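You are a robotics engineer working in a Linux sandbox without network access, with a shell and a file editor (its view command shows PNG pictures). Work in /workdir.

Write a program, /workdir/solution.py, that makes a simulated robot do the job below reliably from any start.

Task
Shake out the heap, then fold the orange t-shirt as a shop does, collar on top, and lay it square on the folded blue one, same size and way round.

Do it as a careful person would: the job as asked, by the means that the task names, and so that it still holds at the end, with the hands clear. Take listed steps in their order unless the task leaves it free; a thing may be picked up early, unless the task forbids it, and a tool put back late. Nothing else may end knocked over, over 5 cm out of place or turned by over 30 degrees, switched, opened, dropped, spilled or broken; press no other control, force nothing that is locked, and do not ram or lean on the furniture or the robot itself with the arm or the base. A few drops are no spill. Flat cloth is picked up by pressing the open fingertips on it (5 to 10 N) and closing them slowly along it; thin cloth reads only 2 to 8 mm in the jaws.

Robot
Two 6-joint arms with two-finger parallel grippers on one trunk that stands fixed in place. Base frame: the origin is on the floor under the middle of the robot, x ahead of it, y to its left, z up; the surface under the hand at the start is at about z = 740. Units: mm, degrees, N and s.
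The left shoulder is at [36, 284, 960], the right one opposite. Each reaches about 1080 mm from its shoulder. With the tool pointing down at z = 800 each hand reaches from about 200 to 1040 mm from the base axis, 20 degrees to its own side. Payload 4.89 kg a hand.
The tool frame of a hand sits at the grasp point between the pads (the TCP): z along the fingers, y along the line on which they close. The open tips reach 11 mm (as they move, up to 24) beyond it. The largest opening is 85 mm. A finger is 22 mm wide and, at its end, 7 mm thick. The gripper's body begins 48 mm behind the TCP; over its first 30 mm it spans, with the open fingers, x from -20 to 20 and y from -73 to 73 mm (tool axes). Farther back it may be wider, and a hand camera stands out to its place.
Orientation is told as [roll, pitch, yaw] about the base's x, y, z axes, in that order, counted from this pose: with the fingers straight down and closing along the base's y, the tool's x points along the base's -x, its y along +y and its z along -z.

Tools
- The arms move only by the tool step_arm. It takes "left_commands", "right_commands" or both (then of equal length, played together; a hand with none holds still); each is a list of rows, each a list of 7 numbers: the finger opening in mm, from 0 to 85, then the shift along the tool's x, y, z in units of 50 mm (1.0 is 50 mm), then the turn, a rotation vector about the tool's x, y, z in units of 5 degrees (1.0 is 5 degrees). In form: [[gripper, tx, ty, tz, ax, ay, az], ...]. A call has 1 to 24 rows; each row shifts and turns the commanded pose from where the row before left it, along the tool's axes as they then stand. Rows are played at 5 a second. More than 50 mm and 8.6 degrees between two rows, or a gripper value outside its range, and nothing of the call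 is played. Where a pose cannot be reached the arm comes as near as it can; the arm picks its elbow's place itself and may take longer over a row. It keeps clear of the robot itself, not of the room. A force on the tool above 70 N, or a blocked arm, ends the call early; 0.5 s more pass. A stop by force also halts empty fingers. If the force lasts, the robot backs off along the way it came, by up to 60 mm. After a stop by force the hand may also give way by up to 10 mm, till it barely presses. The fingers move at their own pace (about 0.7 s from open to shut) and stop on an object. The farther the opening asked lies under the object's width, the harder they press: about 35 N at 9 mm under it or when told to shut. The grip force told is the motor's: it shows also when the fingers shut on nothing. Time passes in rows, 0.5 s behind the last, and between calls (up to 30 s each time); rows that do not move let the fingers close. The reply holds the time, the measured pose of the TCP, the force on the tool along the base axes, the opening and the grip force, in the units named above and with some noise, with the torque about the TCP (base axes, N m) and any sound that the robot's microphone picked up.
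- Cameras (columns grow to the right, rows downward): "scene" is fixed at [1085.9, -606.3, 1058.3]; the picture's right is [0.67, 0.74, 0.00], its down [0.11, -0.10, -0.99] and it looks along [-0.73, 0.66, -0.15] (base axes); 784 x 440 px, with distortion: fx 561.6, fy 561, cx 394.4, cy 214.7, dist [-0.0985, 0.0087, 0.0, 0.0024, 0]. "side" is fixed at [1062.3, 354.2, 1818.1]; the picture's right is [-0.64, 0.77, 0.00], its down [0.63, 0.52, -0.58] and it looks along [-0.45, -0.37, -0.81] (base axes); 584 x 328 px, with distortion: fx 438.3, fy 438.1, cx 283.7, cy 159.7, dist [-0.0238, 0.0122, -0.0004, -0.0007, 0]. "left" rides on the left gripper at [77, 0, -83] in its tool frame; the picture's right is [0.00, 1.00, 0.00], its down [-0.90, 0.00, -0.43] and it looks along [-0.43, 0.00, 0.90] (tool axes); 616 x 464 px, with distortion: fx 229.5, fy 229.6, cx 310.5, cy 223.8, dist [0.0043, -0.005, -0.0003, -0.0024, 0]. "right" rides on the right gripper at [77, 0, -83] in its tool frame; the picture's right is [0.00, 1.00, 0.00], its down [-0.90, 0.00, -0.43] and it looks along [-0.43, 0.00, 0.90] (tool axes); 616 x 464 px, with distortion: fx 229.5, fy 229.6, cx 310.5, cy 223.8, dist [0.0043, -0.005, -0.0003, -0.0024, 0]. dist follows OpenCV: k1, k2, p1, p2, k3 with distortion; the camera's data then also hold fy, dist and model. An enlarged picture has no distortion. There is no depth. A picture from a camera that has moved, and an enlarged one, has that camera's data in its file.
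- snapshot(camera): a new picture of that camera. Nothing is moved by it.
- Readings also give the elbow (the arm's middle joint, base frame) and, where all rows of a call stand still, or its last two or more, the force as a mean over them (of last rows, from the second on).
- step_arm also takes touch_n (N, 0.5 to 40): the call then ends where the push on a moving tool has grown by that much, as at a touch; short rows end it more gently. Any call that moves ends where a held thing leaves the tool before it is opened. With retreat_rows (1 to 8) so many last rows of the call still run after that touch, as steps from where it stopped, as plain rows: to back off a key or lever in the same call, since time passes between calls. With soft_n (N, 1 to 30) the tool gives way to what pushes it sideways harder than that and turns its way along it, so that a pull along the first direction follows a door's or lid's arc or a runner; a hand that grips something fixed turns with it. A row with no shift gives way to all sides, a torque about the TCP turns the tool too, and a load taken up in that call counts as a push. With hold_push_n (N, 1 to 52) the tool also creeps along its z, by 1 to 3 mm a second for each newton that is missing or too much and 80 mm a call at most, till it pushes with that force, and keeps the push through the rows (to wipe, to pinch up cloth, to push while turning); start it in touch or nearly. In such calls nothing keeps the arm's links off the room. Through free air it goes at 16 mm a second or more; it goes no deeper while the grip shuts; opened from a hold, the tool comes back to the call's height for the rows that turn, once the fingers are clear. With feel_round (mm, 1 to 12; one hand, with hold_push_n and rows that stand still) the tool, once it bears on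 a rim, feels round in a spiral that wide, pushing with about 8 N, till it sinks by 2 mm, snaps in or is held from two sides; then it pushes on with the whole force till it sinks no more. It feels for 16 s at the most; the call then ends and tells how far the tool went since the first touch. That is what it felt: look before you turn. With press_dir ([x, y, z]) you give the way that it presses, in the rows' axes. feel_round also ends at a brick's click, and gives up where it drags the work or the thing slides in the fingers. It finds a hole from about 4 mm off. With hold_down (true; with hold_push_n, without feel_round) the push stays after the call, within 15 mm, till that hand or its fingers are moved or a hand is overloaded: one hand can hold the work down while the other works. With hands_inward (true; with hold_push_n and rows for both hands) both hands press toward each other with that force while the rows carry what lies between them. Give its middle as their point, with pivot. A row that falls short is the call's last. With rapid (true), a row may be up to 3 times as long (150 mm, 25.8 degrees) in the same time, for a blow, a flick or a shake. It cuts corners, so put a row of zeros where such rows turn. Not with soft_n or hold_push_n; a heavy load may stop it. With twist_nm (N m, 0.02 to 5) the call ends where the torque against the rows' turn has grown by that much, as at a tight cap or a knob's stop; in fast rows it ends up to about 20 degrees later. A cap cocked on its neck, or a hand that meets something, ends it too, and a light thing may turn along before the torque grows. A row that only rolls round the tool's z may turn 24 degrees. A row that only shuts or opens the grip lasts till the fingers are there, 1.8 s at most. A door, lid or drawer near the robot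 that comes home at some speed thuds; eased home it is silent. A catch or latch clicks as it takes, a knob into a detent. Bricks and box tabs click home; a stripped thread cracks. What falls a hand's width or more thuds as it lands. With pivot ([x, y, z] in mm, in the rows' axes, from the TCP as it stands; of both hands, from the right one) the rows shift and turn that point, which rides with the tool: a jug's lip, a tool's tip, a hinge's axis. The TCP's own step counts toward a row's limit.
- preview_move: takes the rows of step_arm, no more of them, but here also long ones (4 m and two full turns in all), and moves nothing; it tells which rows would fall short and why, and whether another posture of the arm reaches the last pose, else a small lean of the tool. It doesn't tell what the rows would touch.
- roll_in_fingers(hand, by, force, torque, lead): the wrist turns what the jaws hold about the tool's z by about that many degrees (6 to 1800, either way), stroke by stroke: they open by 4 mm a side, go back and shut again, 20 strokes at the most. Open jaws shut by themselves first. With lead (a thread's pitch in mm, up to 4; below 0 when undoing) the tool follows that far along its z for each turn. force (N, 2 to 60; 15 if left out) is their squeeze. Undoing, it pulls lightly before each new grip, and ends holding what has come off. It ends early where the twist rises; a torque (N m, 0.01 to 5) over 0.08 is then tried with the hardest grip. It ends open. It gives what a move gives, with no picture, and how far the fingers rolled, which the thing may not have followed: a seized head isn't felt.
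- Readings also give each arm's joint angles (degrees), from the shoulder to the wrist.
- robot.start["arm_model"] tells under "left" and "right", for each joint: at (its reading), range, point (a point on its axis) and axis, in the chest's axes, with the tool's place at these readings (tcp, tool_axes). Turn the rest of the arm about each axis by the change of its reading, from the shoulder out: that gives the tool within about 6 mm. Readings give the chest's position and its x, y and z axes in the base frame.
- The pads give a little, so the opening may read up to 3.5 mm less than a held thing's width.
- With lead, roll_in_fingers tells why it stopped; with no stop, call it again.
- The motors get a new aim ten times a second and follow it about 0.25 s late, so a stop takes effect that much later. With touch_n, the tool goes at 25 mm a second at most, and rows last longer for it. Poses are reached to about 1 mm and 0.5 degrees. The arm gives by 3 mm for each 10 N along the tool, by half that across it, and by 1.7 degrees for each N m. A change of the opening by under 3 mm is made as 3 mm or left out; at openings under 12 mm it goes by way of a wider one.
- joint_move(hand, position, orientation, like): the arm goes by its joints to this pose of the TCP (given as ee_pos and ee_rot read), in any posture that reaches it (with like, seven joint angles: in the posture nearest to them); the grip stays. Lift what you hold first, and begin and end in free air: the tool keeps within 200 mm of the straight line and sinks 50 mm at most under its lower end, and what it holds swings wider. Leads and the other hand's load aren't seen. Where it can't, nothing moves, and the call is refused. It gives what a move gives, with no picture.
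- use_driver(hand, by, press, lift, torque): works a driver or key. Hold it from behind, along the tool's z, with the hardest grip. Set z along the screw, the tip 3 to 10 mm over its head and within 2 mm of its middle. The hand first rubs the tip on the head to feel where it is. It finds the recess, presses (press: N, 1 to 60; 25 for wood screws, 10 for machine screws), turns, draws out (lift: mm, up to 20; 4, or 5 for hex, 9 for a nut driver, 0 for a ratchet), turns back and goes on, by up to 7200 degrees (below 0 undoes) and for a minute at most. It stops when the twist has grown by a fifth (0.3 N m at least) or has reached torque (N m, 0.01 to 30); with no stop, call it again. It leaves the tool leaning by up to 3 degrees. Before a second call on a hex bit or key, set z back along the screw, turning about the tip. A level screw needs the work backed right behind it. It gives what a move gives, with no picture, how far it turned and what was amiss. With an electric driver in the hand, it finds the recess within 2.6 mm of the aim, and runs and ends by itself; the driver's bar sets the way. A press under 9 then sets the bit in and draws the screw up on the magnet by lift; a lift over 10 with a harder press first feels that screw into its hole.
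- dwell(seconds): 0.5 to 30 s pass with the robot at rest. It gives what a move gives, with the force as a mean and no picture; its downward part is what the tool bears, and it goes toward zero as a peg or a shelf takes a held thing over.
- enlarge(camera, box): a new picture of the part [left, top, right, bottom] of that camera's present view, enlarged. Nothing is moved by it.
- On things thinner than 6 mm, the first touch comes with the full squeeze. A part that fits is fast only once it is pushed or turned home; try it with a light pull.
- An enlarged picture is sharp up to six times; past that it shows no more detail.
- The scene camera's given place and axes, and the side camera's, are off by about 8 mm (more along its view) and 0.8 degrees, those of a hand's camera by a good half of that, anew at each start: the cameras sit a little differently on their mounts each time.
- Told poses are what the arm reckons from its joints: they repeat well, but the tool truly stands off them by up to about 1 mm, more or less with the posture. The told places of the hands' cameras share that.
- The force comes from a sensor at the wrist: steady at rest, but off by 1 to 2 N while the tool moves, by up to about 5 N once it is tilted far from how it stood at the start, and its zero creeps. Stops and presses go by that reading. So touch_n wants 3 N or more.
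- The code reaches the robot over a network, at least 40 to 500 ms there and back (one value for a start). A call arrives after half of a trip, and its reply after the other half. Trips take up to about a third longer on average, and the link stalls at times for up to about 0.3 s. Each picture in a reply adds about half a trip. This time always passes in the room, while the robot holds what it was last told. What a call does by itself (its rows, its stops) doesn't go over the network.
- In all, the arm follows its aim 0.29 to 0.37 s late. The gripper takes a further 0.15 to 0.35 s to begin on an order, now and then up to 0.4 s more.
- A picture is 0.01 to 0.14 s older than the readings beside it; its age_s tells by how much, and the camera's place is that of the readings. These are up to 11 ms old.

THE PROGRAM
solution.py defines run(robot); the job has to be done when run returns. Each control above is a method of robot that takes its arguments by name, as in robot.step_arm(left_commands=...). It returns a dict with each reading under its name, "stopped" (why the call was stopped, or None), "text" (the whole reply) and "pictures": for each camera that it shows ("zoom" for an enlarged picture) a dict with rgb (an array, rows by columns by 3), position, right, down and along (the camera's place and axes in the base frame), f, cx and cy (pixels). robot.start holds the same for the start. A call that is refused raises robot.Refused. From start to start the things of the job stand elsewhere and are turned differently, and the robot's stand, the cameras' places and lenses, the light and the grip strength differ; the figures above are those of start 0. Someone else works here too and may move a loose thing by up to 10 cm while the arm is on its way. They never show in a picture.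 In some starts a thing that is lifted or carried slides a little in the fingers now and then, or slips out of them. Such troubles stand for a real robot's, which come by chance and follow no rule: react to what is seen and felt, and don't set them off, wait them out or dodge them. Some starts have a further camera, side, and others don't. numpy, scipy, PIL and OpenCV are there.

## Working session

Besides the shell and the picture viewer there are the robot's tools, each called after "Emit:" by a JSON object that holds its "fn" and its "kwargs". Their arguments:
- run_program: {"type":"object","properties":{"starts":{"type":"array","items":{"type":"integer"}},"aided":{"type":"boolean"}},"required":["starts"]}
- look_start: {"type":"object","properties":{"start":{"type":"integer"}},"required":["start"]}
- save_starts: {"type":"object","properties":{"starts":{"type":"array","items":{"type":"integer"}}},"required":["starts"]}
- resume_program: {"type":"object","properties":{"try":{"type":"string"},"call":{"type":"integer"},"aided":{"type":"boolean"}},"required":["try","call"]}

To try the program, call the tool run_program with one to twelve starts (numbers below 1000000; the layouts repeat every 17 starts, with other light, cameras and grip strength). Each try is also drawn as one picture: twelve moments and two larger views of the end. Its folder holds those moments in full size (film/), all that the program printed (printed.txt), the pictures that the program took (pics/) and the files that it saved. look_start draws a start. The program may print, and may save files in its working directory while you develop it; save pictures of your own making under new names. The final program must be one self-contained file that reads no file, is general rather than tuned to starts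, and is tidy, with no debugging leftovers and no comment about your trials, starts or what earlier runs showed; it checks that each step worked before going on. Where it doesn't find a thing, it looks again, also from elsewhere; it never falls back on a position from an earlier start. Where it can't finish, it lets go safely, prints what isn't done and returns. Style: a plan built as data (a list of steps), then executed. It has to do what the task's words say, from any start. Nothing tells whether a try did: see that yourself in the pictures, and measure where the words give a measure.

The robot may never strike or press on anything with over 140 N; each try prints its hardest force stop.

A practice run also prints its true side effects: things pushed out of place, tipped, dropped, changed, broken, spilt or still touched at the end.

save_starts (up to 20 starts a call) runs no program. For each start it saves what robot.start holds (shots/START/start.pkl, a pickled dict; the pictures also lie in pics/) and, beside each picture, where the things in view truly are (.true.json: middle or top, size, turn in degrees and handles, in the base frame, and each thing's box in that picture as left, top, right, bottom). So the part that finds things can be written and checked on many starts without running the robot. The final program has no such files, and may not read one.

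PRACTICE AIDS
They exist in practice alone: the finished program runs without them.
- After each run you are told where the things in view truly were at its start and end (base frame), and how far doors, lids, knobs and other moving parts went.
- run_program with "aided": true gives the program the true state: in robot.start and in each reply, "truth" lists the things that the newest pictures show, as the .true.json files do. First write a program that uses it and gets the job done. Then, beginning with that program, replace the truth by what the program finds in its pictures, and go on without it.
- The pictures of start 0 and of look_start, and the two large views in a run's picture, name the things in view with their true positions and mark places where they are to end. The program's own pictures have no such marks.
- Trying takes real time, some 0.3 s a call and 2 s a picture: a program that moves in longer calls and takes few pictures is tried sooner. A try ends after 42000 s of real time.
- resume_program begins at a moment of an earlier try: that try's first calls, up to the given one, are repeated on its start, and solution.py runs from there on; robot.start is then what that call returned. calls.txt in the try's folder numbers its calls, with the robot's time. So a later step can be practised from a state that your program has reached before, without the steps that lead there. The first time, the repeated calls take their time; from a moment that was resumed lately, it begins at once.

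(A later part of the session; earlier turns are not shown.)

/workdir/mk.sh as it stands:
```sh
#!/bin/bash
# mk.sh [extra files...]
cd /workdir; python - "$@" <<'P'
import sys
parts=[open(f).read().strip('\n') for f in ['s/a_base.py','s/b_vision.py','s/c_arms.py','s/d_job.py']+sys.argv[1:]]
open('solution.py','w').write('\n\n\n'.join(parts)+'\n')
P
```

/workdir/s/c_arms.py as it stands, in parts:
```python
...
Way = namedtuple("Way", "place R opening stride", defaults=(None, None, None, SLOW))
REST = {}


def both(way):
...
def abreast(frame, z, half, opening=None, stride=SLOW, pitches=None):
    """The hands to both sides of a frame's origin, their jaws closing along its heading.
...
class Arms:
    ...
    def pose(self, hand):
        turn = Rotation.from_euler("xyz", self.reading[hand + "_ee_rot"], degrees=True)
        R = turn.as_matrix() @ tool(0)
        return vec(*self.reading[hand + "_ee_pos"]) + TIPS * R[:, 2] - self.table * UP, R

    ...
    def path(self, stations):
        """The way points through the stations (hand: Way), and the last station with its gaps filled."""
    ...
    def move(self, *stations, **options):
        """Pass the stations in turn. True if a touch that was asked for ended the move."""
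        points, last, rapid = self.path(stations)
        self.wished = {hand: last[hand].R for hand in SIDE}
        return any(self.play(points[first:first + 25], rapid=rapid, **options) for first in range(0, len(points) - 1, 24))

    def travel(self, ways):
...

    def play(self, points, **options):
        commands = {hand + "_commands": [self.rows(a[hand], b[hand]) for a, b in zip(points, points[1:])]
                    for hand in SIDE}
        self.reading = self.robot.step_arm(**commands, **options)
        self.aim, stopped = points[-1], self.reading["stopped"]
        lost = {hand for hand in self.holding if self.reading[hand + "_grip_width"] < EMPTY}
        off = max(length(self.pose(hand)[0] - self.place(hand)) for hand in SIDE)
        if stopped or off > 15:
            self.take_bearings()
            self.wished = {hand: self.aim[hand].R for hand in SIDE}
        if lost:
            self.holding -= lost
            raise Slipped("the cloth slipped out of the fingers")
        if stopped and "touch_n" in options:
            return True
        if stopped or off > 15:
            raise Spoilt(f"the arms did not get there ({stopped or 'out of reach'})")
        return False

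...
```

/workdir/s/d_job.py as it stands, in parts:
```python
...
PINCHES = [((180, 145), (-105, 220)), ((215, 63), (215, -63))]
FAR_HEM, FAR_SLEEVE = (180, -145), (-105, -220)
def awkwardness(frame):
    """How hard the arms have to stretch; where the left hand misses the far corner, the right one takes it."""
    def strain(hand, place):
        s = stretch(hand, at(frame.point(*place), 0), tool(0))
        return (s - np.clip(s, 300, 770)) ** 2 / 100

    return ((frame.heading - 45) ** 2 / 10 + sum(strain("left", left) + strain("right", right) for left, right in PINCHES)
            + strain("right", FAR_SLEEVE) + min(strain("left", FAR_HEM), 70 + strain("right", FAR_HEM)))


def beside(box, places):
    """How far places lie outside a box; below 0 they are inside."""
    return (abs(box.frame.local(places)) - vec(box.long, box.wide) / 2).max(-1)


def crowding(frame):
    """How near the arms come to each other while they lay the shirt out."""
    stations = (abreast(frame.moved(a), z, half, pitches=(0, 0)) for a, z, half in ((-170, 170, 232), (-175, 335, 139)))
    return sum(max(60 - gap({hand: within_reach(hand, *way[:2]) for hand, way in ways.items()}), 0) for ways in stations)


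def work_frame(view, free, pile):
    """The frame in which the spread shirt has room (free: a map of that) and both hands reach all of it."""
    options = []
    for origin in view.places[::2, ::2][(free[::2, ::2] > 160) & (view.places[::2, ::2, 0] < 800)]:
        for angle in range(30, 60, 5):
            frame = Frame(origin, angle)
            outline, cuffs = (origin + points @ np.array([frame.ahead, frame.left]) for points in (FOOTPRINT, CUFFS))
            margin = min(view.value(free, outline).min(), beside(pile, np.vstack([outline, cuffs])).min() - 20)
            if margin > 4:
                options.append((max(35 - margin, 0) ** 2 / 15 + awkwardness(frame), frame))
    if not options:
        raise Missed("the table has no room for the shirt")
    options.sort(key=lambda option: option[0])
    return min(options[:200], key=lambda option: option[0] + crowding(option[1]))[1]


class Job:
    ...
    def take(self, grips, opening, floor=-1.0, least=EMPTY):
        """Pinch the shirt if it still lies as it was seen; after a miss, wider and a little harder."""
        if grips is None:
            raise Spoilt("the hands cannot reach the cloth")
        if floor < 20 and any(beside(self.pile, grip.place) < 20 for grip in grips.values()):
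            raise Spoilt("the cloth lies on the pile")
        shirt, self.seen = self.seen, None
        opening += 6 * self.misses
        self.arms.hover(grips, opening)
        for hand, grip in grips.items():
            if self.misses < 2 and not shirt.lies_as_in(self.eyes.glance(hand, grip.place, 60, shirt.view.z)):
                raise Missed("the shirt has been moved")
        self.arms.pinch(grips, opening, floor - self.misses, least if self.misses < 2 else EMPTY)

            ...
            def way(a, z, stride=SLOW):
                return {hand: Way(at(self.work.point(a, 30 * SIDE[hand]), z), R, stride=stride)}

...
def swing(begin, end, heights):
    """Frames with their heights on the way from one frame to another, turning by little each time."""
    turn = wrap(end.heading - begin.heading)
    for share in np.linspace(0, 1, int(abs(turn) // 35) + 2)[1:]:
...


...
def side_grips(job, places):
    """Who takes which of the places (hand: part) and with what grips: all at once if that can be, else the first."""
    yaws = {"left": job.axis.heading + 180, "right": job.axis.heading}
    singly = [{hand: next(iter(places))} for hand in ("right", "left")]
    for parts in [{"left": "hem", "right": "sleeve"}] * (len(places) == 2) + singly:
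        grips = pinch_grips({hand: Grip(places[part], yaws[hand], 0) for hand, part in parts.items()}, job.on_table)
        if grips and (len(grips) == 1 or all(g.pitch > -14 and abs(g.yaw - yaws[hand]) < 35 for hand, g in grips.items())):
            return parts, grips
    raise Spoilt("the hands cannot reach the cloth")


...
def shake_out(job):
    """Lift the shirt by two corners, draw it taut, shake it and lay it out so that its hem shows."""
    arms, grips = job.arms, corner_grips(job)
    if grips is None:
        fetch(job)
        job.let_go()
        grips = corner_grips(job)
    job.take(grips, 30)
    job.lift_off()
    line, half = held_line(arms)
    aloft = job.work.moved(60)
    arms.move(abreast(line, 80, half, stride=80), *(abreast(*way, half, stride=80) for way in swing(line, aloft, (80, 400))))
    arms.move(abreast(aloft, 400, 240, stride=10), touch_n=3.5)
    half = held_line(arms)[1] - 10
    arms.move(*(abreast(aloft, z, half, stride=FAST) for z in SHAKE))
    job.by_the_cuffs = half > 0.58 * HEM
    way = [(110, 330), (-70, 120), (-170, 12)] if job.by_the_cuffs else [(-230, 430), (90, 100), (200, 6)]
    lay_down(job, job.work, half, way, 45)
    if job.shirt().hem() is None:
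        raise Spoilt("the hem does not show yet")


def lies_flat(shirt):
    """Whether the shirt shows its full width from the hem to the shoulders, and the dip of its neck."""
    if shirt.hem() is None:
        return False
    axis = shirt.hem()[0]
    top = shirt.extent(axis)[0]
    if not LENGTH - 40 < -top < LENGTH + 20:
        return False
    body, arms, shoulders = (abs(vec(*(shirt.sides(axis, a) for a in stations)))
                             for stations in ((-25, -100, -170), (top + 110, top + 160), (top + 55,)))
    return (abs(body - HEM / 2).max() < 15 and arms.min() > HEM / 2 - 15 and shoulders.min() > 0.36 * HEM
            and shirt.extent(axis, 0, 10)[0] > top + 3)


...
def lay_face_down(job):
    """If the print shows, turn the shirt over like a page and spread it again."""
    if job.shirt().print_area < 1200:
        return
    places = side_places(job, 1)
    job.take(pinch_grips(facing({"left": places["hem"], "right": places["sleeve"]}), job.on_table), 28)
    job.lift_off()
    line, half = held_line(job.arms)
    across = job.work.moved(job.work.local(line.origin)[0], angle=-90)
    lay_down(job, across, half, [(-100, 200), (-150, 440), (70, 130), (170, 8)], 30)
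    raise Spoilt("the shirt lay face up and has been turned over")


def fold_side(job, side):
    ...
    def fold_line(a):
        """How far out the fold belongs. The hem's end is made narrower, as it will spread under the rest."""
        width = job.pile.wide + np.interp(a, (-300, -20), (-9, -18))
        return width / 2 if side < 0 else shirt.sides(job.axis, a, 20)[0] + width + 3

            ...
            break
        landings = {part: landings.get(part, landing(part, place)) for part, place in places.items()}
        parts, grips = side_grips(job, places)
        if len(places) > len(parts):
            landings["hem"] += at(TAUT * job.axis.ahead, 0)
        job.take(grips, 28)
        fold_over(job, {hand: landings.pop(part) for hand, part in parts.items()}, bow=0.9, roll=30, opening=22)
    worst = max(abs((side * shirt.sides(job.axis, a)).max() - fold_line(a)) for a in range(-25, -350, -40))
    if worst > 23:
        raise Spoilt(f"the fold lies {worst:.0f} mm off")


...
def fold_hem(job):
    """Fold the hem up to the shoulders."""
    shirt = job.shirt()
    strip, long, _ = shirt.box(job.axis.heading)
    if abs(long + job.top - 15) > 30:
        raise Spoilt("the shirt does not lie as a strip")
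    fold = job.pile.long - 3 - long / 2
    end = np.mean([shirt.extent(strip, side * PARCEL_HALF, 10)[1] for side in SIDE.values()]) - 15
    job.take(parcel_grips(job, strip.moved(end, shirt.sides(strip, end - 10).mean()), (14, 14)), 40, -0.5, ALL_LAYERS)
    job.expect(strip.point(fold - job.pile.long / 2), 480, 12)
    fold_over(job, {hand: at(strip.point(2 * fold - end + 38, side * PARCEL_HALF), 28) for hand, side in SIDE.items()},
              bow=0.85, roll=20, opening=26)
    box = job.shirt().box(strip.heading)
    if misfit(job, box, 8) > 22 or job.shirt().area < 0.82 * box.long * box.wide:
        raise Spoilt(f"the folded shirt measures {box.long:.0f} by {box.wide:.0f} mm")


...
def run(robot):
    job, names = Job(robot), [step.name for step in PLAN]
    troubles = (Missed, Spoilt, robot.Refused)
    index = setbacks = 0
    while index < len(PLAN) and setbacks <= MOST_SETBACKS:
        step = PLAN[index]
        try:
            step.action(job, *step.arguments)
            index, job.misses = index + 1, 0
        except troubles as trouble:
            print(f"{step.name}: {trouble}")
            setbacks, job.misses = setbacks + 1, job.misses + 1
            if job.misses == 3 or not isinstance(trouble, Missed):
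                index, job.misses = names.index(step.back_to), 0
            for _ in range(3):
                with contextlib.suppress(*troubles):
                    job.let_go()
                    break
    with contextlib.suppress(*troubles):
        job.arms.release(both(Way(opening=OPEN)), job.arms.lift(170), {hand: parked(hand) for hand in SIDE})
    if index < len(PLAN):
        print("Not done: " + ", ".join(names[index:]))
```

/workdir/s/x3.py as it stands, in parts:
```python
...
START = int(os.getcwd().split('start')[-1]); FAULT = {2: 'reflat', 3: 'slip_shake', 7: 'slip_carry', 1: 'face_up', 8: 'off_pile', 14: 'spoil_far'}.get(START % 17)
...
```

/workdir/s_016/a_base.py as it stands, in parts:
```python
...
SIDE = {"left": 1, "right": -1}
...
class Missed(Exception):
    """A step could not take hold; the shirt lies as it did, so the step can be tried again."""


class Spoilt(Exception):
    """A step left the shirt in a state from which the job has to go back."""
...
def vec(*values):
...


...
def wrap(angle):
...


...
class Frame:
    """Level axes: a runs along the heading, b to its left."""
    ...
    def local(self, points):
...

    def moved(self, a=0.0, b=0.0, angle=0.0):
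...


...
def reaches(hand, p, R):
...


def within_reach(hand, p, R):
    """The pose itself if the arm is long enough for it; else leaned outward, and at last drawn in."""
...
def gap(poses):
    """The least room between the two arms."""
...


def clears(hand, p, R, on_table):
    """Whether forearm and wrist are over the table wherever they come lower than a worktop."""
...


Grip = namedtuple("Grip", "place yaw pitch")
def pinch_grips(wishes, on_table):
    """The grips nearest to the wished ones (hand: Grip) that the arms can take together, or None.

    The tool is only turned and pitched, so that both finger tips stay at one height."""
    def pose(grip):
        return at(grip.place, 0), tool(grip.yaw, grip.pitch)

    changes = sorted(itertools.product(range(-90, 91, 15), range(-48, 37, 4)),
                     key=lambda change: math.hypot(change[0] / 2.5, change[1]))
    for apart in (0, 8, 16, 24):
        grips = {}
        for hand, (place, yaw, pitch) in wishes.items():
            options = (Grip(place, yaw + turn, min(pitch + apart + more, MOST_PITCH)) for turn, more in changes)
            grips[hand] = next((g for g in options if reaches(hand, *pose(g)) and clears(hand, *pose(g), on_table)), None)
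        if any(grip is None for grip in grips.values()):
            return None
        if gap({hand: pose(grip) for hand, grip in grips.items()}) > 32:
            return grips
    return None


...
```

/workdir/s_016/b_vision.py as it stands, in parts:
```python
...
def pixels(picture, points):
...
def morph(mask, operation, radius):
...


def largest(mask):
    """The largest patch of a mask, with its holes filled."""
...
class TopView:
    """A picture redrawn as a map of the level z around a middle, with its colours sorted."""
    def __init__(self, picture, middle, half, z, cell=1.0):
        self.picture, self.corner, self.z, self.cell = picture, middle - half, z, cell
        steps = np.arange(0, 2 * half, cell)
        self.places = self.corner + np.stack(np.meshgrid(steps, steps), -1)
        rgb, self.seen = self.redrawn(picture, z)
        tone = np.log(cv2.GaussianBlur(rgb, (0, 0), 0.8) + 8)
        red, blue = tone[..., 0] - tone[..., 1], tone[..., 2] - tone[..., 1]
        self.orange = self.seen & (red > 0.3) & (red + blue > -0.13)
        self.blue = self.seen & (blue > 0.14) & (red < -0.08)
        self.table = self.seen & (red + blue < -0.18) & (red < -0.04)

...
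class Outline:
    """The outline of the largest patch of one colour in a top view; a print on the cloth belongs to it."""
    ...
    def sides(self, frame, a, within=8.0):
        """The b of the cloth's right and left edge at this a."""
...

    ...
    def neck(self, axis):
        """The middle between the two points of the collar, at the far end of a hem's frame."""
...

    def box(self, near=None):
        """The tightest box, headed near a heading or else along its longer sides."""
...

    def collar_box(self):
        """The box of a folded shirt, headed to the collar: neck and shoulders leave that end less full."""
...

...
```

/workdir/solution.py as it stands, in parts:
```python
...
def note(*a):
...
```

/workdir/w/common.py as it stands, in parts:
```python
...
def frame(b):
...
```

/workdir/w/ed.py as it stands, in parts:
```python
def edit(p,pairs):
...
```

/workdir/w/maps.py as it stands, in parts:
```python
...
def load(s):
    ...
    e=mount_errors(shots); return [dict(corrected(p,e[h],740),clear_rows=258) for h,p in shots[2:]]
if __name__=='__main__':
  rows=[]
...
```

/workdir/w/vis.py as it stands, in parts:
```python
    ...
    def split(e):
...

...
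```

```bash
cd /workdir && cat > w/col.py <<'E'
import sys,glob,pickle,json
exec(open('/workdir/s/a_base.py').read()); exec(open('/workdir/s/b_vision.py').read())
ims=[]
for s in range(101,121):
    st=pickle.load(open(f'/workdir/shots/{s}/start.pkl','rb')); out=f'{s}'
    for h in SIDE:
        p=st['pictures'][h]; rgb=p['rgb'][:258].astype('f4'); tone=np.log(cv2.GaussianBlur(rgb,(0,0),.8)+8); red,blue=tone[...,0]-tone[...,1],tone[...,2]-tone[...,1]
        O=(red>.3)&(red+blue>-.13); B=(blue>.14)&(red<-.08); T=(red+blue<-.18)&(red<-.04)
        pc=lambda f,m,q:np.percentile(f[m],q) if m.sum()>200 else np.nan
        t=morph(largest(morph((red+blue<-.1)&(red<0),cv2.MORPH_OPEN,3)),cv2.MORPH_ERODE,4)&(red<.05)&(blue<.1)
        out+=f' |{h[0]} T sum {pc(red+blue,t,50):.2f}/{pc(red+blue,t,99):.2f} red {pc(red,t,50):.2f}/{pc(red,t,99):.2f} blue {pc(blue,t,99):.2f}'
        o=morph(largest(morph(red>.45,cv2.MORPH_OPEN,2)),cv2.MORPH_ERODE,2)&(red>.25); out+=f' O {pc(red,o,2):.2f} {pc(red+blue,o,2):.2f}'
        if h=='left':
            im=p['rgb'][:258].copy(); im[O]=(255,0,0); im[B]=(0,0,255); im[T]=(0,255,0); ims.append(cv2.resize(cv2.addWeighted(im,.6,p['rgb'][:258],.4,0),(308,129),interpolation=cv2.INTER_AREA))
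    print(out)
cv2.imwrite('/workdir/w/o.jpg',np.vstack([np.hstack(ims[i:i+5]) for i in range(0,20,5)])[:,:,::-1])
E
python w/col.py
```

```text
101 |l T sum -0.35/-0.29 red -0.23/-0.20 blue -0.09 O nan nan |r T sum -0.33/-0.29 red -0.19/-0.17 blue -0.12 O nan nan
102 |l T sum -0.32/-0.29 red -0.08/-0.06 blue -0.22 O 0.54 0.00 |r T sum -0.32/-0.29 red -0.08/-0.07 blue -0.22 O 0.47 -0.00
103 |l T sum -0.30/-0.27 red -0.20/-0.18 blue -0.09 O nan nan |r T sum -0.30/-0.27 red -0.20/-0.18 blue -0.08 O 0.45 0.10
104 |l T sum -0.38/-0.31 red -0.24/-0.17 blue -0.11 O 0.45 0.06 |r T sum -0.35/-0.31 red -0.17/-0.15 blue -0.16 O 0.49 0.08
105 |l T sum -0.39/-0.35 red -0.23/-0.21 blue -0.13 O 0.45 0.07 |r T sum -0.36/-0.30 red -0.22/-0.16 blue -0.13 O 0.45 0.03
106 |l T sum -0.36/-0.31 red -0.16/-0.14 blue -0.17 O 0.54 0.09 |r T sum -0.37/-0.33 red -0.17/-0.15 blue -0.18 O 0.49 0.02
107 |l T sum -0.34/-0.31 red -0.18/-0.16 blue -0.14 O nan nan |r T sum -0.35/-0.32 red -0.13/-0.11 blue -0.21 O 0.49 0.02
108 |l T sum -0.41/-0.36 red -0.16/-0.14 blue -0.22 O 0.53 0.02 |r T sum -0.39/-0.35 red -0.19/-0.17 blue -0.18 O nan nan
109 |l T sum -0.31/-0.29 red -0.17/-0.15 blue -0.13 O 0.46 0.03 |r T sum -0.29/-0.27 red -0.16/-0.14 blue -0.12 O nan nan
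110 |l T sum -0.36/-0.28 red -0.26/-0.23 blue -0.06 O 0.46 0.05 |r T sum -0.30/-0.24 red -0.16/-0.14 blue -0.10 O 0.48 0.11
111 |l T sum -0.38/-0.33 red -0.24/-0.22 blue -0.11 O 0.46 0.07 |r T sum -0.36/-0.32 red -0.21/-0.19 blue -0.13 O 0.47 0.02
112 |l T sum -0.33/-0.28 red -0.21/-0.15 blue -0.10 O 0.46 0.08 |r T sum -0.28/-0.23 red -0.16/-0.12 blue -0.11 O 0.50 0.13
113 |l T sum -0.38/-0.31 red -0.21/-0.16 blue -0.14 O 0.37 0.05 |r T sum -0.35/-0.30 red -0.19/-0.16 blue -0.14 O 0.47 0.06
114 |l T sum -0.32/-0.30 red -0.16/-0.14 blue -0.15 O 0.52 0.07 |r T sum -0.30/-0.28 red -0.15/-0.14 blue -0.14 O nan nan
115 |l T sum -0.30/-0.19 red -0.18/0.01 blue -0.11 O 0.46 0.08 |r T sum -0.30/-0.27 red -0.18/-0.17 blue -0.10 O 0.46 0.08
116 |l T sum -0.29/-0.26 red -0.15/-0.11 blue -0.13 O 0.33 0.04 |r T sum -0.28/-0.25 red -0.12/-0.11 blue -0.14 O 0.50 0.10
117 |l T sum -0.32/-0.26 red -0.14/-0.11 blue -0.15 O 0.32 0.11 |r T sum -0.31/-0.28 red -0.16/-0.14 blue -0.13 O 0.49 0.09
118 |l T sum -0.34/-0.29 red -0.17/-0.14 blue -0.14 O 0.48 0.05 |r T sum -0.27/-0.23 red -0.17/-0.15 blue -0.08 O 0.46 0.13
119 |l T sum -0.31/-0.28 red -0.20/-0.18 blue -0.10 O 0.47 0.07 |r T sum -0.27/-0.24 red -0.13/-0.11 blue -0.13 O 0.51 0.12
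120 |l T sum -0.34/-0.31 red -0.14/-0.13 blue -0.18 O 0.49 0.03 |r T sum -0.31/-0.29 red -0.13/-0.12 blue -0.17 O nan nan
```

View /workdir/w/o.jpg

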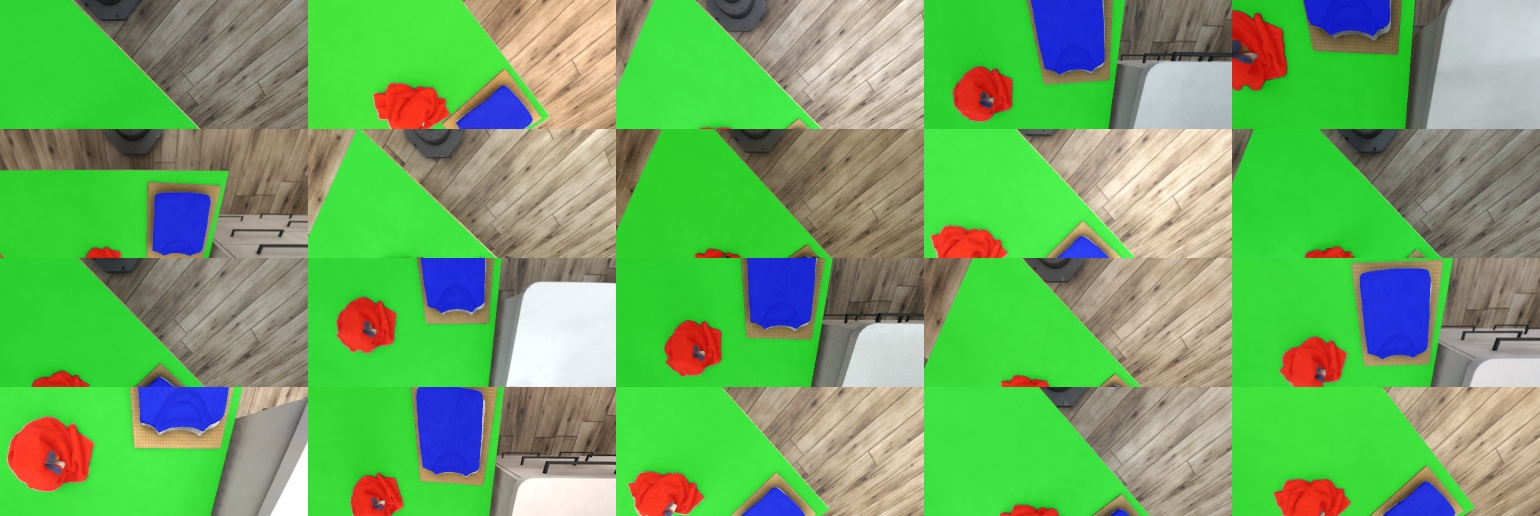

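```bash
cd /workdir && cat > w/col2.py <<'E'
import sys,glob,pickle,json
exec(open('/workdir/s/a_base.py').read()); exec(open('/workdir/s/b_vision.py').read())
R=[]
for s in list(range(17))+list(range(101,121)):
    st=pickle.load(open(f'/workdir/shots/{s}/start.pkl','rb'))
    for h in SIDE:
        p=st['pictures'][h]; rgb=p['rgb'][:258].astype('f4'); tone=np.log(cv2.GaussianBlur(rgb,(0,0),.8)+8); red,blue=tone[...,0]-tone[...,1],tone[...,2]-tone[...,1]
        T=(red+blue<-.18)&(red<-.04); top=morph(largest(morph(T,cv2.MORPH_OPEN,2)),cv2.MORPH_DILATE,5)
        T2=morph((red+blue<-.17)&(red<0.0),cv2.MORPH_OPEN,1)&~top
        B=morph(largest(morph((blue>.14)&(red<-.08),cv2.MORPH_OPEN,3)),cv2.MORPH_ERODE,3); ok=B.sum()>1500
        other=~morph(B,cv2.MORPH_DILATE,8)
        R.append((s,T2.sum(),np.percentile(blue[B],1) if ok else 9,np.percentile(red[B],99) if ok else -9,(morph((blue>.14)&(red<-.08),cv2.MORPH_OPEN,2)&other).sum()))
R=np.array(R); print('false table',sorted(R[:,1])[-5:]); print('blue min',np.sort(R[:,2])[:5].round(2),'red max',np.sort(R[:,3])[-5:].round(2),'false blue',sorted(R[:,4])[-5:])
E
python w/col2.py; awk 'length>120{print FILENAME": "FNR": "length}' s/a_base.py s/b_vision.py s/c_arms.py s/d_job.py
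```

```text
false table [np.float64(103.0), np.float64(108.0), np.float64(143.0), np.float64(285.0), np.float64(442.0)]
blue min [0.17 0.21 0.23 0.24 0.26] red max [-0.18 -0.17 -0.17 -0.16 -0.11] false blue [np.float64(0.0), np.float64(0.0), np.float64(0.0), np.float64(17.0), np.float64(29.0)]
s/a_base.py: 196: 122
s/c_arms.py: 109: 122
s/d_job.py: 19: 122
s/d_job.py: 31: 121
s/d_job.py: 197: 123
s/d_job.py: 341: 125
```

```bash
cd /workdir && python - <<'E'
exec(open('w/ed.py').read())
edit('s/a_base.py',[
('"""A step could not take hold; the shirt lies as it did, so the step can be tried again."""','"""A step did not work, but can be tried again from how the shirt lies."""'),
('''    changes = sorted(itertools''','''    def fits(hand, grip):
        return reaches(hand, *pose(grip)) and clears(hand, *pose(grip), on_table)

    changes = sorted(itertools'''),
('next((g for g in options if reaches(hand, *pose(g)) and clears(hand, *pose(g), on_table)), None)','next((grip for grip in options if fits(hand, grip)), None)'),
])
edit('s/b_vision.py',[('(red + blue < -0.18) & (red < -0.04)','(red + blue < -0.18) & (red < -0.01)')])
edit('s/c_arms.py',[
('''        return any(self.play(points[first:first + 25], rapid=rapid, **options) for first in range(0, len(points) - 1, 24))
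''','''        calls = [points[first:first + MOST_ROWS + 1] for first in range(0, len(points) - 1, MOST_ROWS)]
        return any(self.play(call, rapid=rapid, **options) for call in calls)
'''),
('REST = {}\n','REST = {}\nMOST_ROWS = 24\n'),
('''    def play(self, points, **options):
''','''    def play(self, points, **options):
        """One call of step_arm, with a check that the hands got there and still hold their cloth."""
'''),
])
edit('s/d_job.py',[
(('    return ((frame.heading - 45) ** 2 / 10','def beside('),'''    pinches = sum(strain("left", left) + strain("right", right) for left, right in PINCHES)
    far_side = strain("right", FAR_SLEEVE) + min(strain("left", FAR_HEM), 70 + strain("right", FAR_HEM))
    return (frame.heading - 45) ** 2 / 10 + pinches + far_side


'''),
(('    stations = (abreast(frame.moved(a), z, half, pitches=(0, 0))','def work_frame'),'''    def shortfall(a, z, half):
        ways = abreast(frame.moved(a), z, half, pitches=(0, 0))
        return max(60 - gap({hand: within_reach(hand, way.place, way.R) for hand, way in ways.items()}), 0)

    return shortfall(-170, 170, 232) + shortfall(-175, 335, 139)


'''),
(('    yaws = {"left": job.axis.heading + 180','    raise Spoilt("the hands cannot reach the cloth")\n\n\ndef corner'),'''    yaws = {"left": job.axis.heading + 180, "right": job.axis.heading}
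    singly = [{hand: next(iter(places))} for hand in ("right", "left")]
    for parts in [{"left": "hem", "right": "sleeve"}] * (len(places) == 2) + singly:
        grips = pinch_grips({hand: Grip(places[part], yaws[hand], 0) for hand, part in parts.items()}, job.on_table)
        at_ease = grips and all(grip.pitch > -14 and abs(grip.yaw - yaws[hand]) < 35 for hand, grip in grips.items())
        if at_ease or grips and len(parts) == 1:
            return parts, grips
'''),
('''    arms.move(abreast(line, 80, half, stride=80), *(abreast(*way, half, stride=80) for way in swing(line, aloft, (80, 400))))
''','''    arms.move(*(abreast(frame, z, half, stride=80) for frame, z in [(line, 80), *swing(line, aloft, (80, 400))]))
'''),
('LENGTH - 40 < -top','LENGTH - 25 < -top'),
('[(-100, 200), (-150, 440), (70, 130), (170, 8)]','[(-130, 200), (-235, 410), (60, 110), (185, 6)]'),
('(-9, -18))','(-9, -22))'),
('fold = job.pile.long - 3 - long / 2','fold = job.pile.long - 6 - long / 2'),
('''    troubles = (Missed, Spoilt, robot.Refused)
''','''    troubles = (Missed, Spoilt, robot.Refused, ValueError, cv2.error)  # the last two: a picture lacks a shape
'''),
])
E
./mk.sh; awk 'length>120{print FILENAME": "FNR": "length}' solution.py; python -m pyflakes solution.py 2>&1 | head; python - <<'E'
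import re,ast
s=open('/workdir/solution.py').read(); t=ast.parse(s)
names=[n.name for n in ast.walk(t) if isinstance(n,(ast.FunctionDef,ast.ClassDef))]+[x.id for n in t.body if isinstance(n,ast.Assign) for tt in n.targets for x in ast.walk(tt) if isinstance(x,ast.Name)]
print([n for n in set(names) if len(re.findall(r'\b'+n+r'\b',s))<2])
E
python w/dry2.py 0 4 10 16 2>&1 | cut -c1-250; ls runs/017_start2/pics | tail -4; cat runs/017_start2/pics/$(ls runs/017_start2/pics | grep "zoom.*json" | grep -v true | tail -1) | cut -c1-500
```

```text
python3.13: No module named pyflakes
[]
0
  heap [746. -13.] [742.0, -9.0, 772.0] work [ 550. -120.] 45 awk 1
    2 {'left': (885, -179, 0), 'right': (580, 1, 0)}fold in the near side: the fold lies 25 mm off
Not done: shake out the heap, spread the shirt, lay it face down, fold in the far side, fold in the near side, fold up the hem, lay it on the pile, square it up
  done 84 39 cpu 8 {}
4
  heap [784. -70.] [776.0, -64.0, 772.0] work [ 680. -190.] 40 awk 73
    2 {'right': (685, 2, 0)}fold in the near side: the fold lies 25 mm off
Not done: shake out the heap, spread the shirt, lay it face down, fold in the far side, fold in the near side, fold up the hem, lay it on the pile, square it up
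  done 83 39 cpu 7 {}
10
  heap [556. -81.] [556.0, -78.0, 772.0] work [ 520. -160.] 45 awk 1
    2 {'left': (885, -179, 0), 'right': (546, 1, 0)}fold in the near side: the fold lies 25 mm off
Not done: shake out the heap, spread the shirt, lay it face down, fold in the far side, fold in the near side, fold up the hem, lay it on the pile, square it up
  done 83 39 cpu 7 {}
16
  heap [801.  16.] [790.0, 21.0, 772.0] work [610.   0.] 45 awk 13
    2 {'left': (875, -179, 0), 'right': (664, 1, 0)}fold in the near side: the fold lies 25 mm off
Not done: shake out the heap, spread the shirt, lay it face down, fold in the far side, fold in the near side, fold up the hem, lay it on the pile, square it up
  done 83 39 cpu 6 {}
112_right.json
112_right.png
117_zoom.json
117_zoom.png
{"position": [430.4, 190.8, 1190.2], "right": [0.5292, 0.8486, 0.0035], "down": [0.8052, -0.5033, 0.3136], "along": [0.2679, -0.1632, -0.9495], "f": 408.2, "cx": 309.7, "cy": 400.8, "age_s": 0.113}
```

```bash
cd /workdir && sed -i 's/if worst > 23:/if worst > 27:/' s/d_job.py && ./mk.sh && python w/dry2.py 0 4 2>&1 | cut -c1-250; cp -r s s_018; md5sum solution.py; grep -c "note(\|pickle\|open(" solution.py
```

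```text
0
  heap [746. -13.] [742.0, -9.0, 772.0] work [ 550. -120.] 45 awk 1
    2 {'left': (885, -179, 0), 'right': (580, 1, 0)}    4 {'left': (685, -91, 14), 'right': (795, 89, 14)}    5 {'left': (659, -92, 6), 'right': (604, 88, 16)}The shirt lies on the pile: 245 by 201 mm, its edges within 15 mm.
  done 117 51 cpu 8 {}
4
  heap [784. -70.] [776.0, -64.0, 772.0] work [ 680. -190.] 40 awk 73
    2 {'right': (685, 2, 0)}    4 {'left': (852, -91, 14), 'right': (881, 89, 14)}    5 {'left': (803, -92, 6), 'right': (695, 88, 16)}The shirt lies on the pile: 245 by 201 mm, its edges within 15 mm.
  done 116 51 cpu 7 {}
1500bf31ea278bc8028897336c74aac3  solution.py
0
```

Emit:
{"fn": "run_program", "kwargs": {"starts": [204,209,210,213,215,217]}}

```text
start 204: the program ran to its end; ended at 148 s after 82 calls; force stops 0; side effects: none; picture: runs/019_start204/film.png
truly, at the start (base frame, mm): orange t-shirt middle [742.0, -9.0, 772.0], its own corners (two of the hem, then the upper outer ends) [[685.0, 46.0, 741.0], [740.0, -2.0, 741.0], [703.0, -113.0, 741.0], [761.0, 83.0, 741.0]], the middle of its top edge [782.0, -86.0, 745.0], 21% lying open; folded blue t-shirt middle [786.0, 262.0, 779.0], turned -135.0 degrees; folded white t-shirt middle [795.0, 257.0, 758.0], turned -138.0 degrees; wicker mat middle [793.0, 262.0, 744.0], turned -137.0 degrees
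truly, at the end (base frame, mm): orange t-shirt middle [784.0, 269.0, 804.0], its own corners (two of the hem, then the upper outer ends) [[904.0, 260.0, 791.0], [827.0, 186.0, 798.0], [801.0, 271.0, 809.0], [753.0, 215.0, 815.0]], the middle of its top edge [861.0, 183.0, 791.0], 28% lying open
truly, parts that move: coffee mill crank turns from 0 (shut) to 360 (open) degrees: -0 at the start, -0 to -0 on the way, -0 at the end
The shirt lies on the pile: 226 by 201 mm, its edges within 14 mm.

start 209: the program ran to its end; ended at 159 s after 82 calls; force stops 0; side effects: none; picture: runs/019_start209/film.png
truly, at the start (base frame, mm): orange t-shirt middle [826.0, -89.0, 772.0], its own corners (two of the hem, then the upper outer ends) [[761.0, -44.0, 741.0], [823.0, -82.0, 741.0], [805.0, -197.0, 741.0], [829.0, 6.0, 741.0]], the middle of its top edge [879.0, -158.0, 745.0], 21% lying open
truly, at the end (base frame, mm): orange t-shirt middle [906.0, 301.0, 803.0], its own corners (two of the hem, then the upper outer ends) [[1015.0, 267.0, 800.0], [950.0, 205.0, 798.0], [949.0, 325.0, 814.0], [891.0, 274.0, 802.0]], the middle of its top edge [993.0, 230.0, 792.0], 27% lying open
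truly, parts that move: odds and ends drawer slides from 0 (shut) to 435 (open) mm: 0 at the start, 0 to 0 on the way, 0 at the end; coffee mill crank turns from 0 (shut) to 360 (open) degrees: -0 at the start, -0 to -0 on the way, -0 at the end
The shirt lies on the pile: 224 by 191 mm, its edges within 10 mm.

start 210: the program ran to its end; ended at 174 s after 82 calls; force stops 0; side effects: none; picture: runs/019_start210/film.png
truly, at the start (base frame, mm): orange t-shirt middle [820.0, -109.0, 772.0], its own corners (two of the hem, then the upper outer ends) [[770.0, -47.0, 741.0], [819.0, -101.0, 741.0], [767.0, -206.0, 741.0], [851.0, -20.0, 741.0]], the middle of its top edge [849.0, -191.0, 745.0], 21% lying open; folded blue t-shirt middle [872.0, 254.0, 779.0], turned -137.0 degrees; folded white t-shirt middle [880.0, 247.0, 758.0], turned -140.0 degrees; wicker mat middle [879.0, 253.0, 744.0], turned -138.0 degrees
truly, at the end (base frame, mm): orange t-shirt middle [874.0, 256.0, 804.0], its own corners (two of the hem, then the upper outer ends) [[979.0, 233.0, 800.0], [897.0, 152.0, 795.0], [915.0, 265.0, 808.0], [895.0, 214.0, 802.0]], the middle of its top edge [945.0, 165.0, 789.0], 29% lying open
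truly, parts that move: odds and ends drawer slides from 0 (shut) to 435 (open) mm: 0 at the start, 0 to 0 on the way, 0 at the end; coffee mill crank turns from 0 (shut) to 360 (open) degrees: -0 at the start, -0 to -0 on the way, -0 at the end
The shirt lies on the pile: 226 by 201 mm, its edges within 8 mm.

start 213: the program ran to its end; ended at 161 s after 82 calls; force stops 0; side effects: none; picture: runs/019_start213/film.png
truly, at the start (base frame, mm): orange t-shirt middle [793.0, -91.0, 772.0], its own corners (two of the hem, then the upper outer ends) [[718.0, -66.0, 741.0], [788.0, -85.0, 741.0], [803.0, -201.0, 741.0], [770.0, 1.0, 741.0]], the middle of its top edge [863.0, -143.0, 745.0], 20% lying open
truly, at the end (base frame, mm): orange t-shirt middle [831.0, 296.0, 804.0], its own corners (two of the hem, then the upper outer ends) [[937.0, 269.0, 798.0], [840.0, 211.0, 803.0], [862.0, 323.0, 816.0], [825.0, 245.0, 808.0]], the middle of its top edge [907.0, 208.0, 791.0], 27% lying open
truly, parts that move: odds and ends drawer slides from 0 (shut) to 435 (open) mm: 0 at the start, 0 to 0 on the way, 0 at the end; coffee mill crank turns from 0 (shut) to 360 (open) degrees: -0 at the start, -0 to -0 on the way, -0 at the end; grounds drawer slides from 0 (shut) to 85 (open) mm: 0 at the start, 0 to 0 on the way, 0 at the end
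The shirt lies on the pile: 232 by 190 mm, its edges within 8 mm.

start 215: the program ran to its end; ended at 192 s after 89 calls; force stops 0; side effects: none; picture: runs/019_start215/film.png
truly, at the start (base frame, mm): orange t-shirt middle [603.0, -207.0, 772.0], its own corners (two of the hem, then the upper outer ends) [[523.0, -207.0, 741.0], [596.0, -203.0, 741.0], [647.0, -308.0, 741.0], [552.0, -127.0, 741.0]], the middle of its top edge [685.0, -233.0, 745.0], 21% lying open; folded blue t-shirt middle [415.0, 95.0, 779.0], turned -90.0 degrees; folded white t-shirt middle [425.0, 97.0, 758.0], turned -93.0 degrees; wicker mat middle [420.0, 99.0, 744.0], turned -91.0 degrees
truly, at the end (base frame, mm): orange t-shirt middle [401.0, 95.0, 805.0], its own corners (two of the hem, then the upper outer ends) [[486.0, 133.0, 795.0], [459.0, 20.0, 799.0], [409.0, 113.0, 811.0], [447.0, 66.0, 805.0]], the middle of its top edge [526.0, 95.0, 791.0], 29% lying open
truly, parts that move: coffee mill crank turns from 0 (shut) to 360 (open) degrees: -0 at the start, -0 to -0 on the way, -0 at the end; odds and ends drawer slides from 0 (shut) to 435 (open) mm: 0 at the start, 0 to 0 on the way, 0 at the end
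The shirt lies on the pile: 236 by 199 mm, its edges within 9 mm.

start 217: the program ran to its end; ended at 362 s after 175 calls; force stops 0; side effects: none; picture: runs/019_start217/film.png
truly, at the start (base frame, mm): orange t-shirt middle [679.0, -181.0, 772.0], its own corners (two of the hem, then the upper outer ends) [[602.0, -163.0, 741.0], [674.0, -175.0, 741.0], [700.0, -289.0, 741.0], [647.0, -92.0, 741.0]], the middle of its top edge [754.0, -225.0, 745.0], 20% lying open; folded blue t-shirt middle [536.0, 96.0, 779.0], turned -87.0 degrees; folded white t-shirt middle [547.0, 101.0, 758.0], turned -90.0 degrees; wicker mat middle [541.0, 101.0, 744.0], turned -89.0 degrees
truly, at the end (base frame, mm): orange t-shirt middle [528.0, 98.0, 806.0], its own corners (two of the hem, then the upper outer ends) [[619.0, 156.0, 796.0], [608.0, 64.0, 791.0], [557.0, 144.0, 822.0], [528.0, 98.0, 803.0]], the middle of its top edge [642.0, 74.0, 791.0], 27% lying open
truly, parts that move: coffee mill crank turns from 0 (shut) to 360 (open) degrees: -0 at the start, -0 to -0 on the way, -0 at the end; odds and ends drawer slides from 0 (shut) to 435 (open) mm: 0 at the start, 0 to 0 on the way, 0 at the end; grounds drawer slides from 0 (shut) to 85 (open) mm: 0 at the start, 0 to 0 on the way, 0 at the end
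square it up: the shirt lies untidy on the pile, 229 by 216 mm
The shirt lies on the pile: 225 by 185 mm, its edges within 11 mm.
```

```bash
cd /workdir && cat > w/fin2.py <<'E'
# fin2.py RUN [starts]: last look of unaided tries against the true pile (from shots/)
import sys,glob,pickle,json,os
exec(open('/workdir/s/a_base.py').read()); exec(open('/workdir/s/b_vision.py').read())
def load(f):
    p=json.load(open(f)); p['rgb']=cv2.imread(f[:-4]+'png')[:,:,::-1].copy(); return p
def pile(s):
    for k in [k for k in os.listdir('/workdir/shots') if int(k)%17==s%17]:
        for f in glob.glob(f'/workdir/shots/{k}/pics/*.true.json'):
            for t in json.load(open(f))['things']:
                if t['name'].startswith('folded blue'): return Frame(t['centre'],t['yaw']+90)
def draw(p,F,z,S,N,txt,box=None):
    g=np.linspace(S/2,-S/2,N*2); A,B=np.meshgrid(g,g,indexing='ij'); xy=F.origin+A[...,None]*F.ahead+B[...,None]*F.left
    u,v=pixels(p,np.dstack([xy,np.full(A.shape,740+z)])); im=cv2.resize(cv2.remap(p['rgb'],u,v,cv2.INTER_LINEAR),(N,N),interpolation=cv2.INTER_AREA)
    if box: cv2.rectangle(im,tuple(int((S/2-x)*N/S) for x in (94.5,114.5)),tuple(int((S/2+x)*N/S) for x in (94.5,114.5)),(0,255,255),1)
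    cv2.putText(im,txt,(2,14),0,.5,(255,255,0),1); return im
if __name__=='__main__':
  cols=[]
  for d in sorted(glob.glob(f'/workdir/runs/{sys.argv[1]}_*')):
    s=int(d.split('start')[-1])
    if sys.argv[2:] and str(s) not in sys.argv[2:]: continue
    Z=sorted((f for f in glob.glob(d+'/pics/*zoom.json')),key=lambda f:int(os.path.basename(f).split('_')[0]))
    p=load(Z[-1]); b=load(Z[-2]); P=pile(s); src='true'
    mid=vec(*b['position'][:2])+vec(*b['along'][:2])*(b['position'][2]-790)/-b['along'][2]
    v=TopView(b,mid,330,784); Bb=Outline(v,v.blue).collar_box()
    if P is None: P=Bb.frame; src='seen'
    v=TopView(p,P.origin,260,806); o=Outline(v,v.orange); Pc=Bb.frame; B=o.box(Pc.heading); F=B.frame; q=Pc.local(v.places[o.mask])
    S=np.array([o.sides(F,a,2) for a in np.arange(-.4,.41,.02)*B.long]); n=Pc.local(o.neck(F.moved(angle=180)))
    print(s,f'{B.long:.0f}x{B.wide:.0f} turn {wrap(F.heading-Pc.heading):.1f} fill {o.area/B.long/B.wide:.2f} bulge R/L',(B.wide/2-abs(np.median(S,0))).round(),'edges a',(vec(q[:,0].min(),q[:,0].max())-(-114.5,114.5)).round(),'b',(vec(q[:,1].min(),q[:,1].max())-(-94.5,94.5)).round(),'collar b',round(n[1]),'| pile seen vs',src,P.local(Pc.origin).round(),round(wrap(Pc.heading-P.heading)))
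    k=load(Z[-4]); v=TopView(k,vec(650,-150),500,752,2.); K=Outline(v,v.orange).box(225).frame
    cols.append(np.vstack([draw(k,K,14,310,266,str(s)),draw(p,Pc,66,310,266,str(s),1)]))
  cv2.imwrite('/workdir/w/o.jpg',np.hstack(cols)[:,:,::-1],[1,92])
E
python w/fin2.py 019
```

```text
204 229x203 turn 0.0 fill 0.88 bulge R/L [ 3. 12.] edges a [6. 6.] b [ 2. 16.] collar b -3 | pile seen vs true [-6.  3.] 0
209 223x190 turn 4.3 fill 0.91 bulge R/L [8. 1.] edges a [5. 1.] b [4. 7.] collar b 13 | pile seen vs seen [0. 0.] 0
210 223x198 turn 0.6 fill 0.89 bulge R/L [5. 6.] edges a [8. 3.] b [-2.  8.] collar b -10 | pile seen vs true [-10.   2.] 0
213 228x187 turn -0.2 fill 0.89 bulge R/L [10.  1.] edges a [-5. -6.] b [-1. -3.] collar b -10 | pile seen vs true [-8.  3.] 1
215 235x196 turn 0.0 fill 0.90 bulge R/L [9. 3.] edges a [-2.  4.] b [-7.  0.] collar b -1 | pile seen vs true [2. 3.] 0
217 223x186 turn -1.9 fill 0.91 bulge R/L [4. 2.] edges a [ 5. -1.] b [-3. -4.] collar b -30 | pile seen vs true [ 3. -1.] 2
```

View /workdir/w/o.jpg

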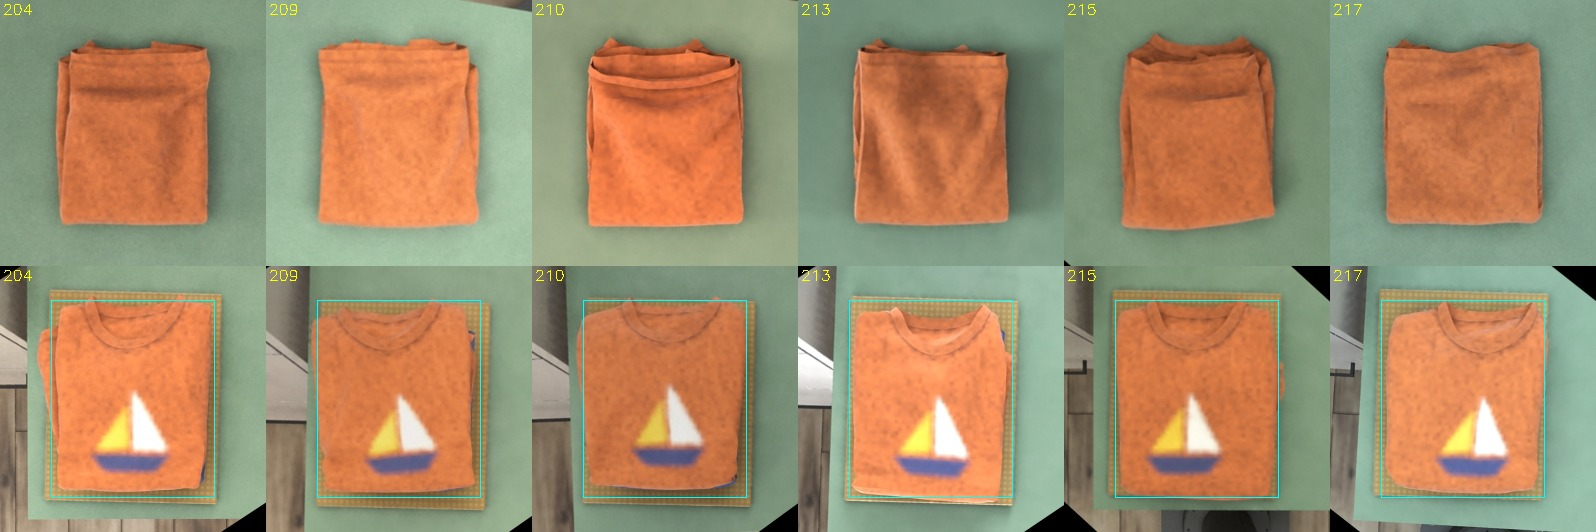

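```bash
cd /workdir && cat > w/own.py <<'E'
import sys,glob,pickle,re,ast
exec(open('/workdir/s/a_base.py').read())
for d in sorted(sum((glob.glob(f'/workdir/runs/{r}_*') for r in sys.argv[1:]),[])):
    step=None; rec={}
    for l in open(d+'/log.txt'):
        if l.startswith('STEP'): step=l[5:].strip()
        m=re.match(r'LOOK (\d+) orange z (\S+).*box \[\s*(\S+)\s+(\S+)\s*\] (\S+) \S+ (.*)',l)
        if m:
            if 'square it up' in rec: break
            rec[step]=m
    if 'square it up' not in rec: continue
    out=d.split('/')[-1].ljust(12)
    for k in ('fold in the near side','fold up the hem','square it up'):
        m=rec[k]; t=ast.literal_eval(m[6]); n=vec(*t['neck'][:2]); F=Frame((float(m[3]),float(m[4])),float(m[5]))
        F=min((F.moved(angle=x) for x in (0,90,180,270)),key=lambda G:-G.local(n)[0]); sg=1 if k[0]=='s' else -1
        o=F.local(np.array(t['own_corners'])[:,:2])[:,1]*sg; out+=f' | hem {o[0]:4.0f} {o[1]:4.0f} gap {abs(o[0]-o[1]):3.0f} cuffs {o[2]:3.0f} {o[3]:3.0f}'
    print(out)
E
python w/own.py 012 016 017; cat > w/looks2.py <<'E'
# looks2.py RUN START N first last span: the zoom pictures of an unaided try
import sys; a=sys.argv[1:]; exec(open('/workdir/w/fin2.py').read().split("if __name__")[0])
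Z=sorted(glob.glob(f'/workdir/runs/{a[0]}_start{a[1]}/pics/*zoom.json'),key=lambda f:int(os.path.basename(f).split('_')[0])); N=int(a[2]); ims=[]
for f in Z[int(a[3]):int(a[4]) or None]:
    p=load(f); v=TopView(p,vec(700,-100),800,750,5.); m=largest(morph(v.orange,cv2.MORPH_OPEN,1))
    if m.sum()<600 or v.blue.sum()>1100 and p['position'][2]<1190: continue
    q=v.places[m]; c=(q.min(0)+q.max(0))/2; ims.append(draw(p,Frame(c,0),8,float(a[5]) or max(np.ptp(q,axis=0).max()*1.12,330),N,os.path.basename(f)[:3]))
W=1600//N; ims+=[ims[0]*0]*(-len(ims)%W if len(ims)>W else 0); cv2.imwrite('/workdir/w/o.jpg',np.vstack([np.hstack(ims[i:i+W]) for i in range(0,len(ims),W)])[:,:,::-1],[1,90])
E
python w/looks2.py 019 217 228 3 0 0
```

```text
012_start1   | hem   23  -16 gap  39 cuffs  42 -41 | hem   26  -25 gap  51 cuffs  37 -47 | hem   93  -45 gap 138 cuffs  37 -15
012_start5   | hem   30  -19 gap  48 cuffs  37 -45 | hem   39  -30 gap  68 cuffs  38 -47 | hem   87  -79 gap 166 cuffs  13   1
012_start8   | hem   26  -12 gap  38 cuffs  24 -21 | hem   28  -16 gap  44 cuffs  21 -24 | hem  103  -32 gap 134 cuffs  42  -0
016_start10  | hem   32  -28 gap  60 cuffs  14 -56 | hem   35  -24 gap  59 cuffs  11 -58 | hem   47  -41 gap  89 cuffs  14 -52
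016_start12  | hem   30  -12 gap  41 cuffs  12 -32 | hem   34  -28 gap  63 cuffs  10 -34 | hem   68  -31 gap  99 cuffs  13 -33
016_start15  | hem    8  -23 gap  31 cuffs  20 -50 | hem   18  -21 gap  40 cuffs  21 -52 | hem   39  -56 gap  95 cuffs  17 -48
016_start16  | hem   20  -18 gap  37 cuffs  35 -51 | hem   22  -27 gap  49 cuffs  30 -59 | hem   52  -52 gap 104 cuffs  28 -47
016_start4   | hem   18  -16 gap  34 cuffs  22 -33 | hem   12  -47 gap  59 cuffs  22 -29 | hem   35  -48 gap  83 cuffs  26 -37
017_start1   | hem   19  -22 gap  40 cuffs  34  -0 | hem   29  -24 gap  53 cuffs  30  -6 | hem   52  -50 gap 102 cuffs  20 -13
017_start14  | hem   14  -33 gap  47 cuffs   4  -3 | hem   17  -37 gap  54 cuffs   2  -7 | hem   48  -71 gap 119 cuffs  -4  -3
017_start2   | hem   20  -25 gap  46 cuffs  -1 -45 | hem   27  -22 gap  49 cuffs  -1 -44 | hem   59  -27 gap  86 cuffs   1 -49
017_start3   | hem   36  -16 gap  51 cuffs  37 -37 | hem   34  -33 gap  66 cuffs  36 -38 | hem   75  -46 gap 121 cuffs  27 -35
017_start8   | hem   27   -6 gap  33 cuffs  36 -24 | hem   50   -8 gap  58 cuffs  34 -29 | hem   88  -40 gap 128 cuffs  23 -37
```

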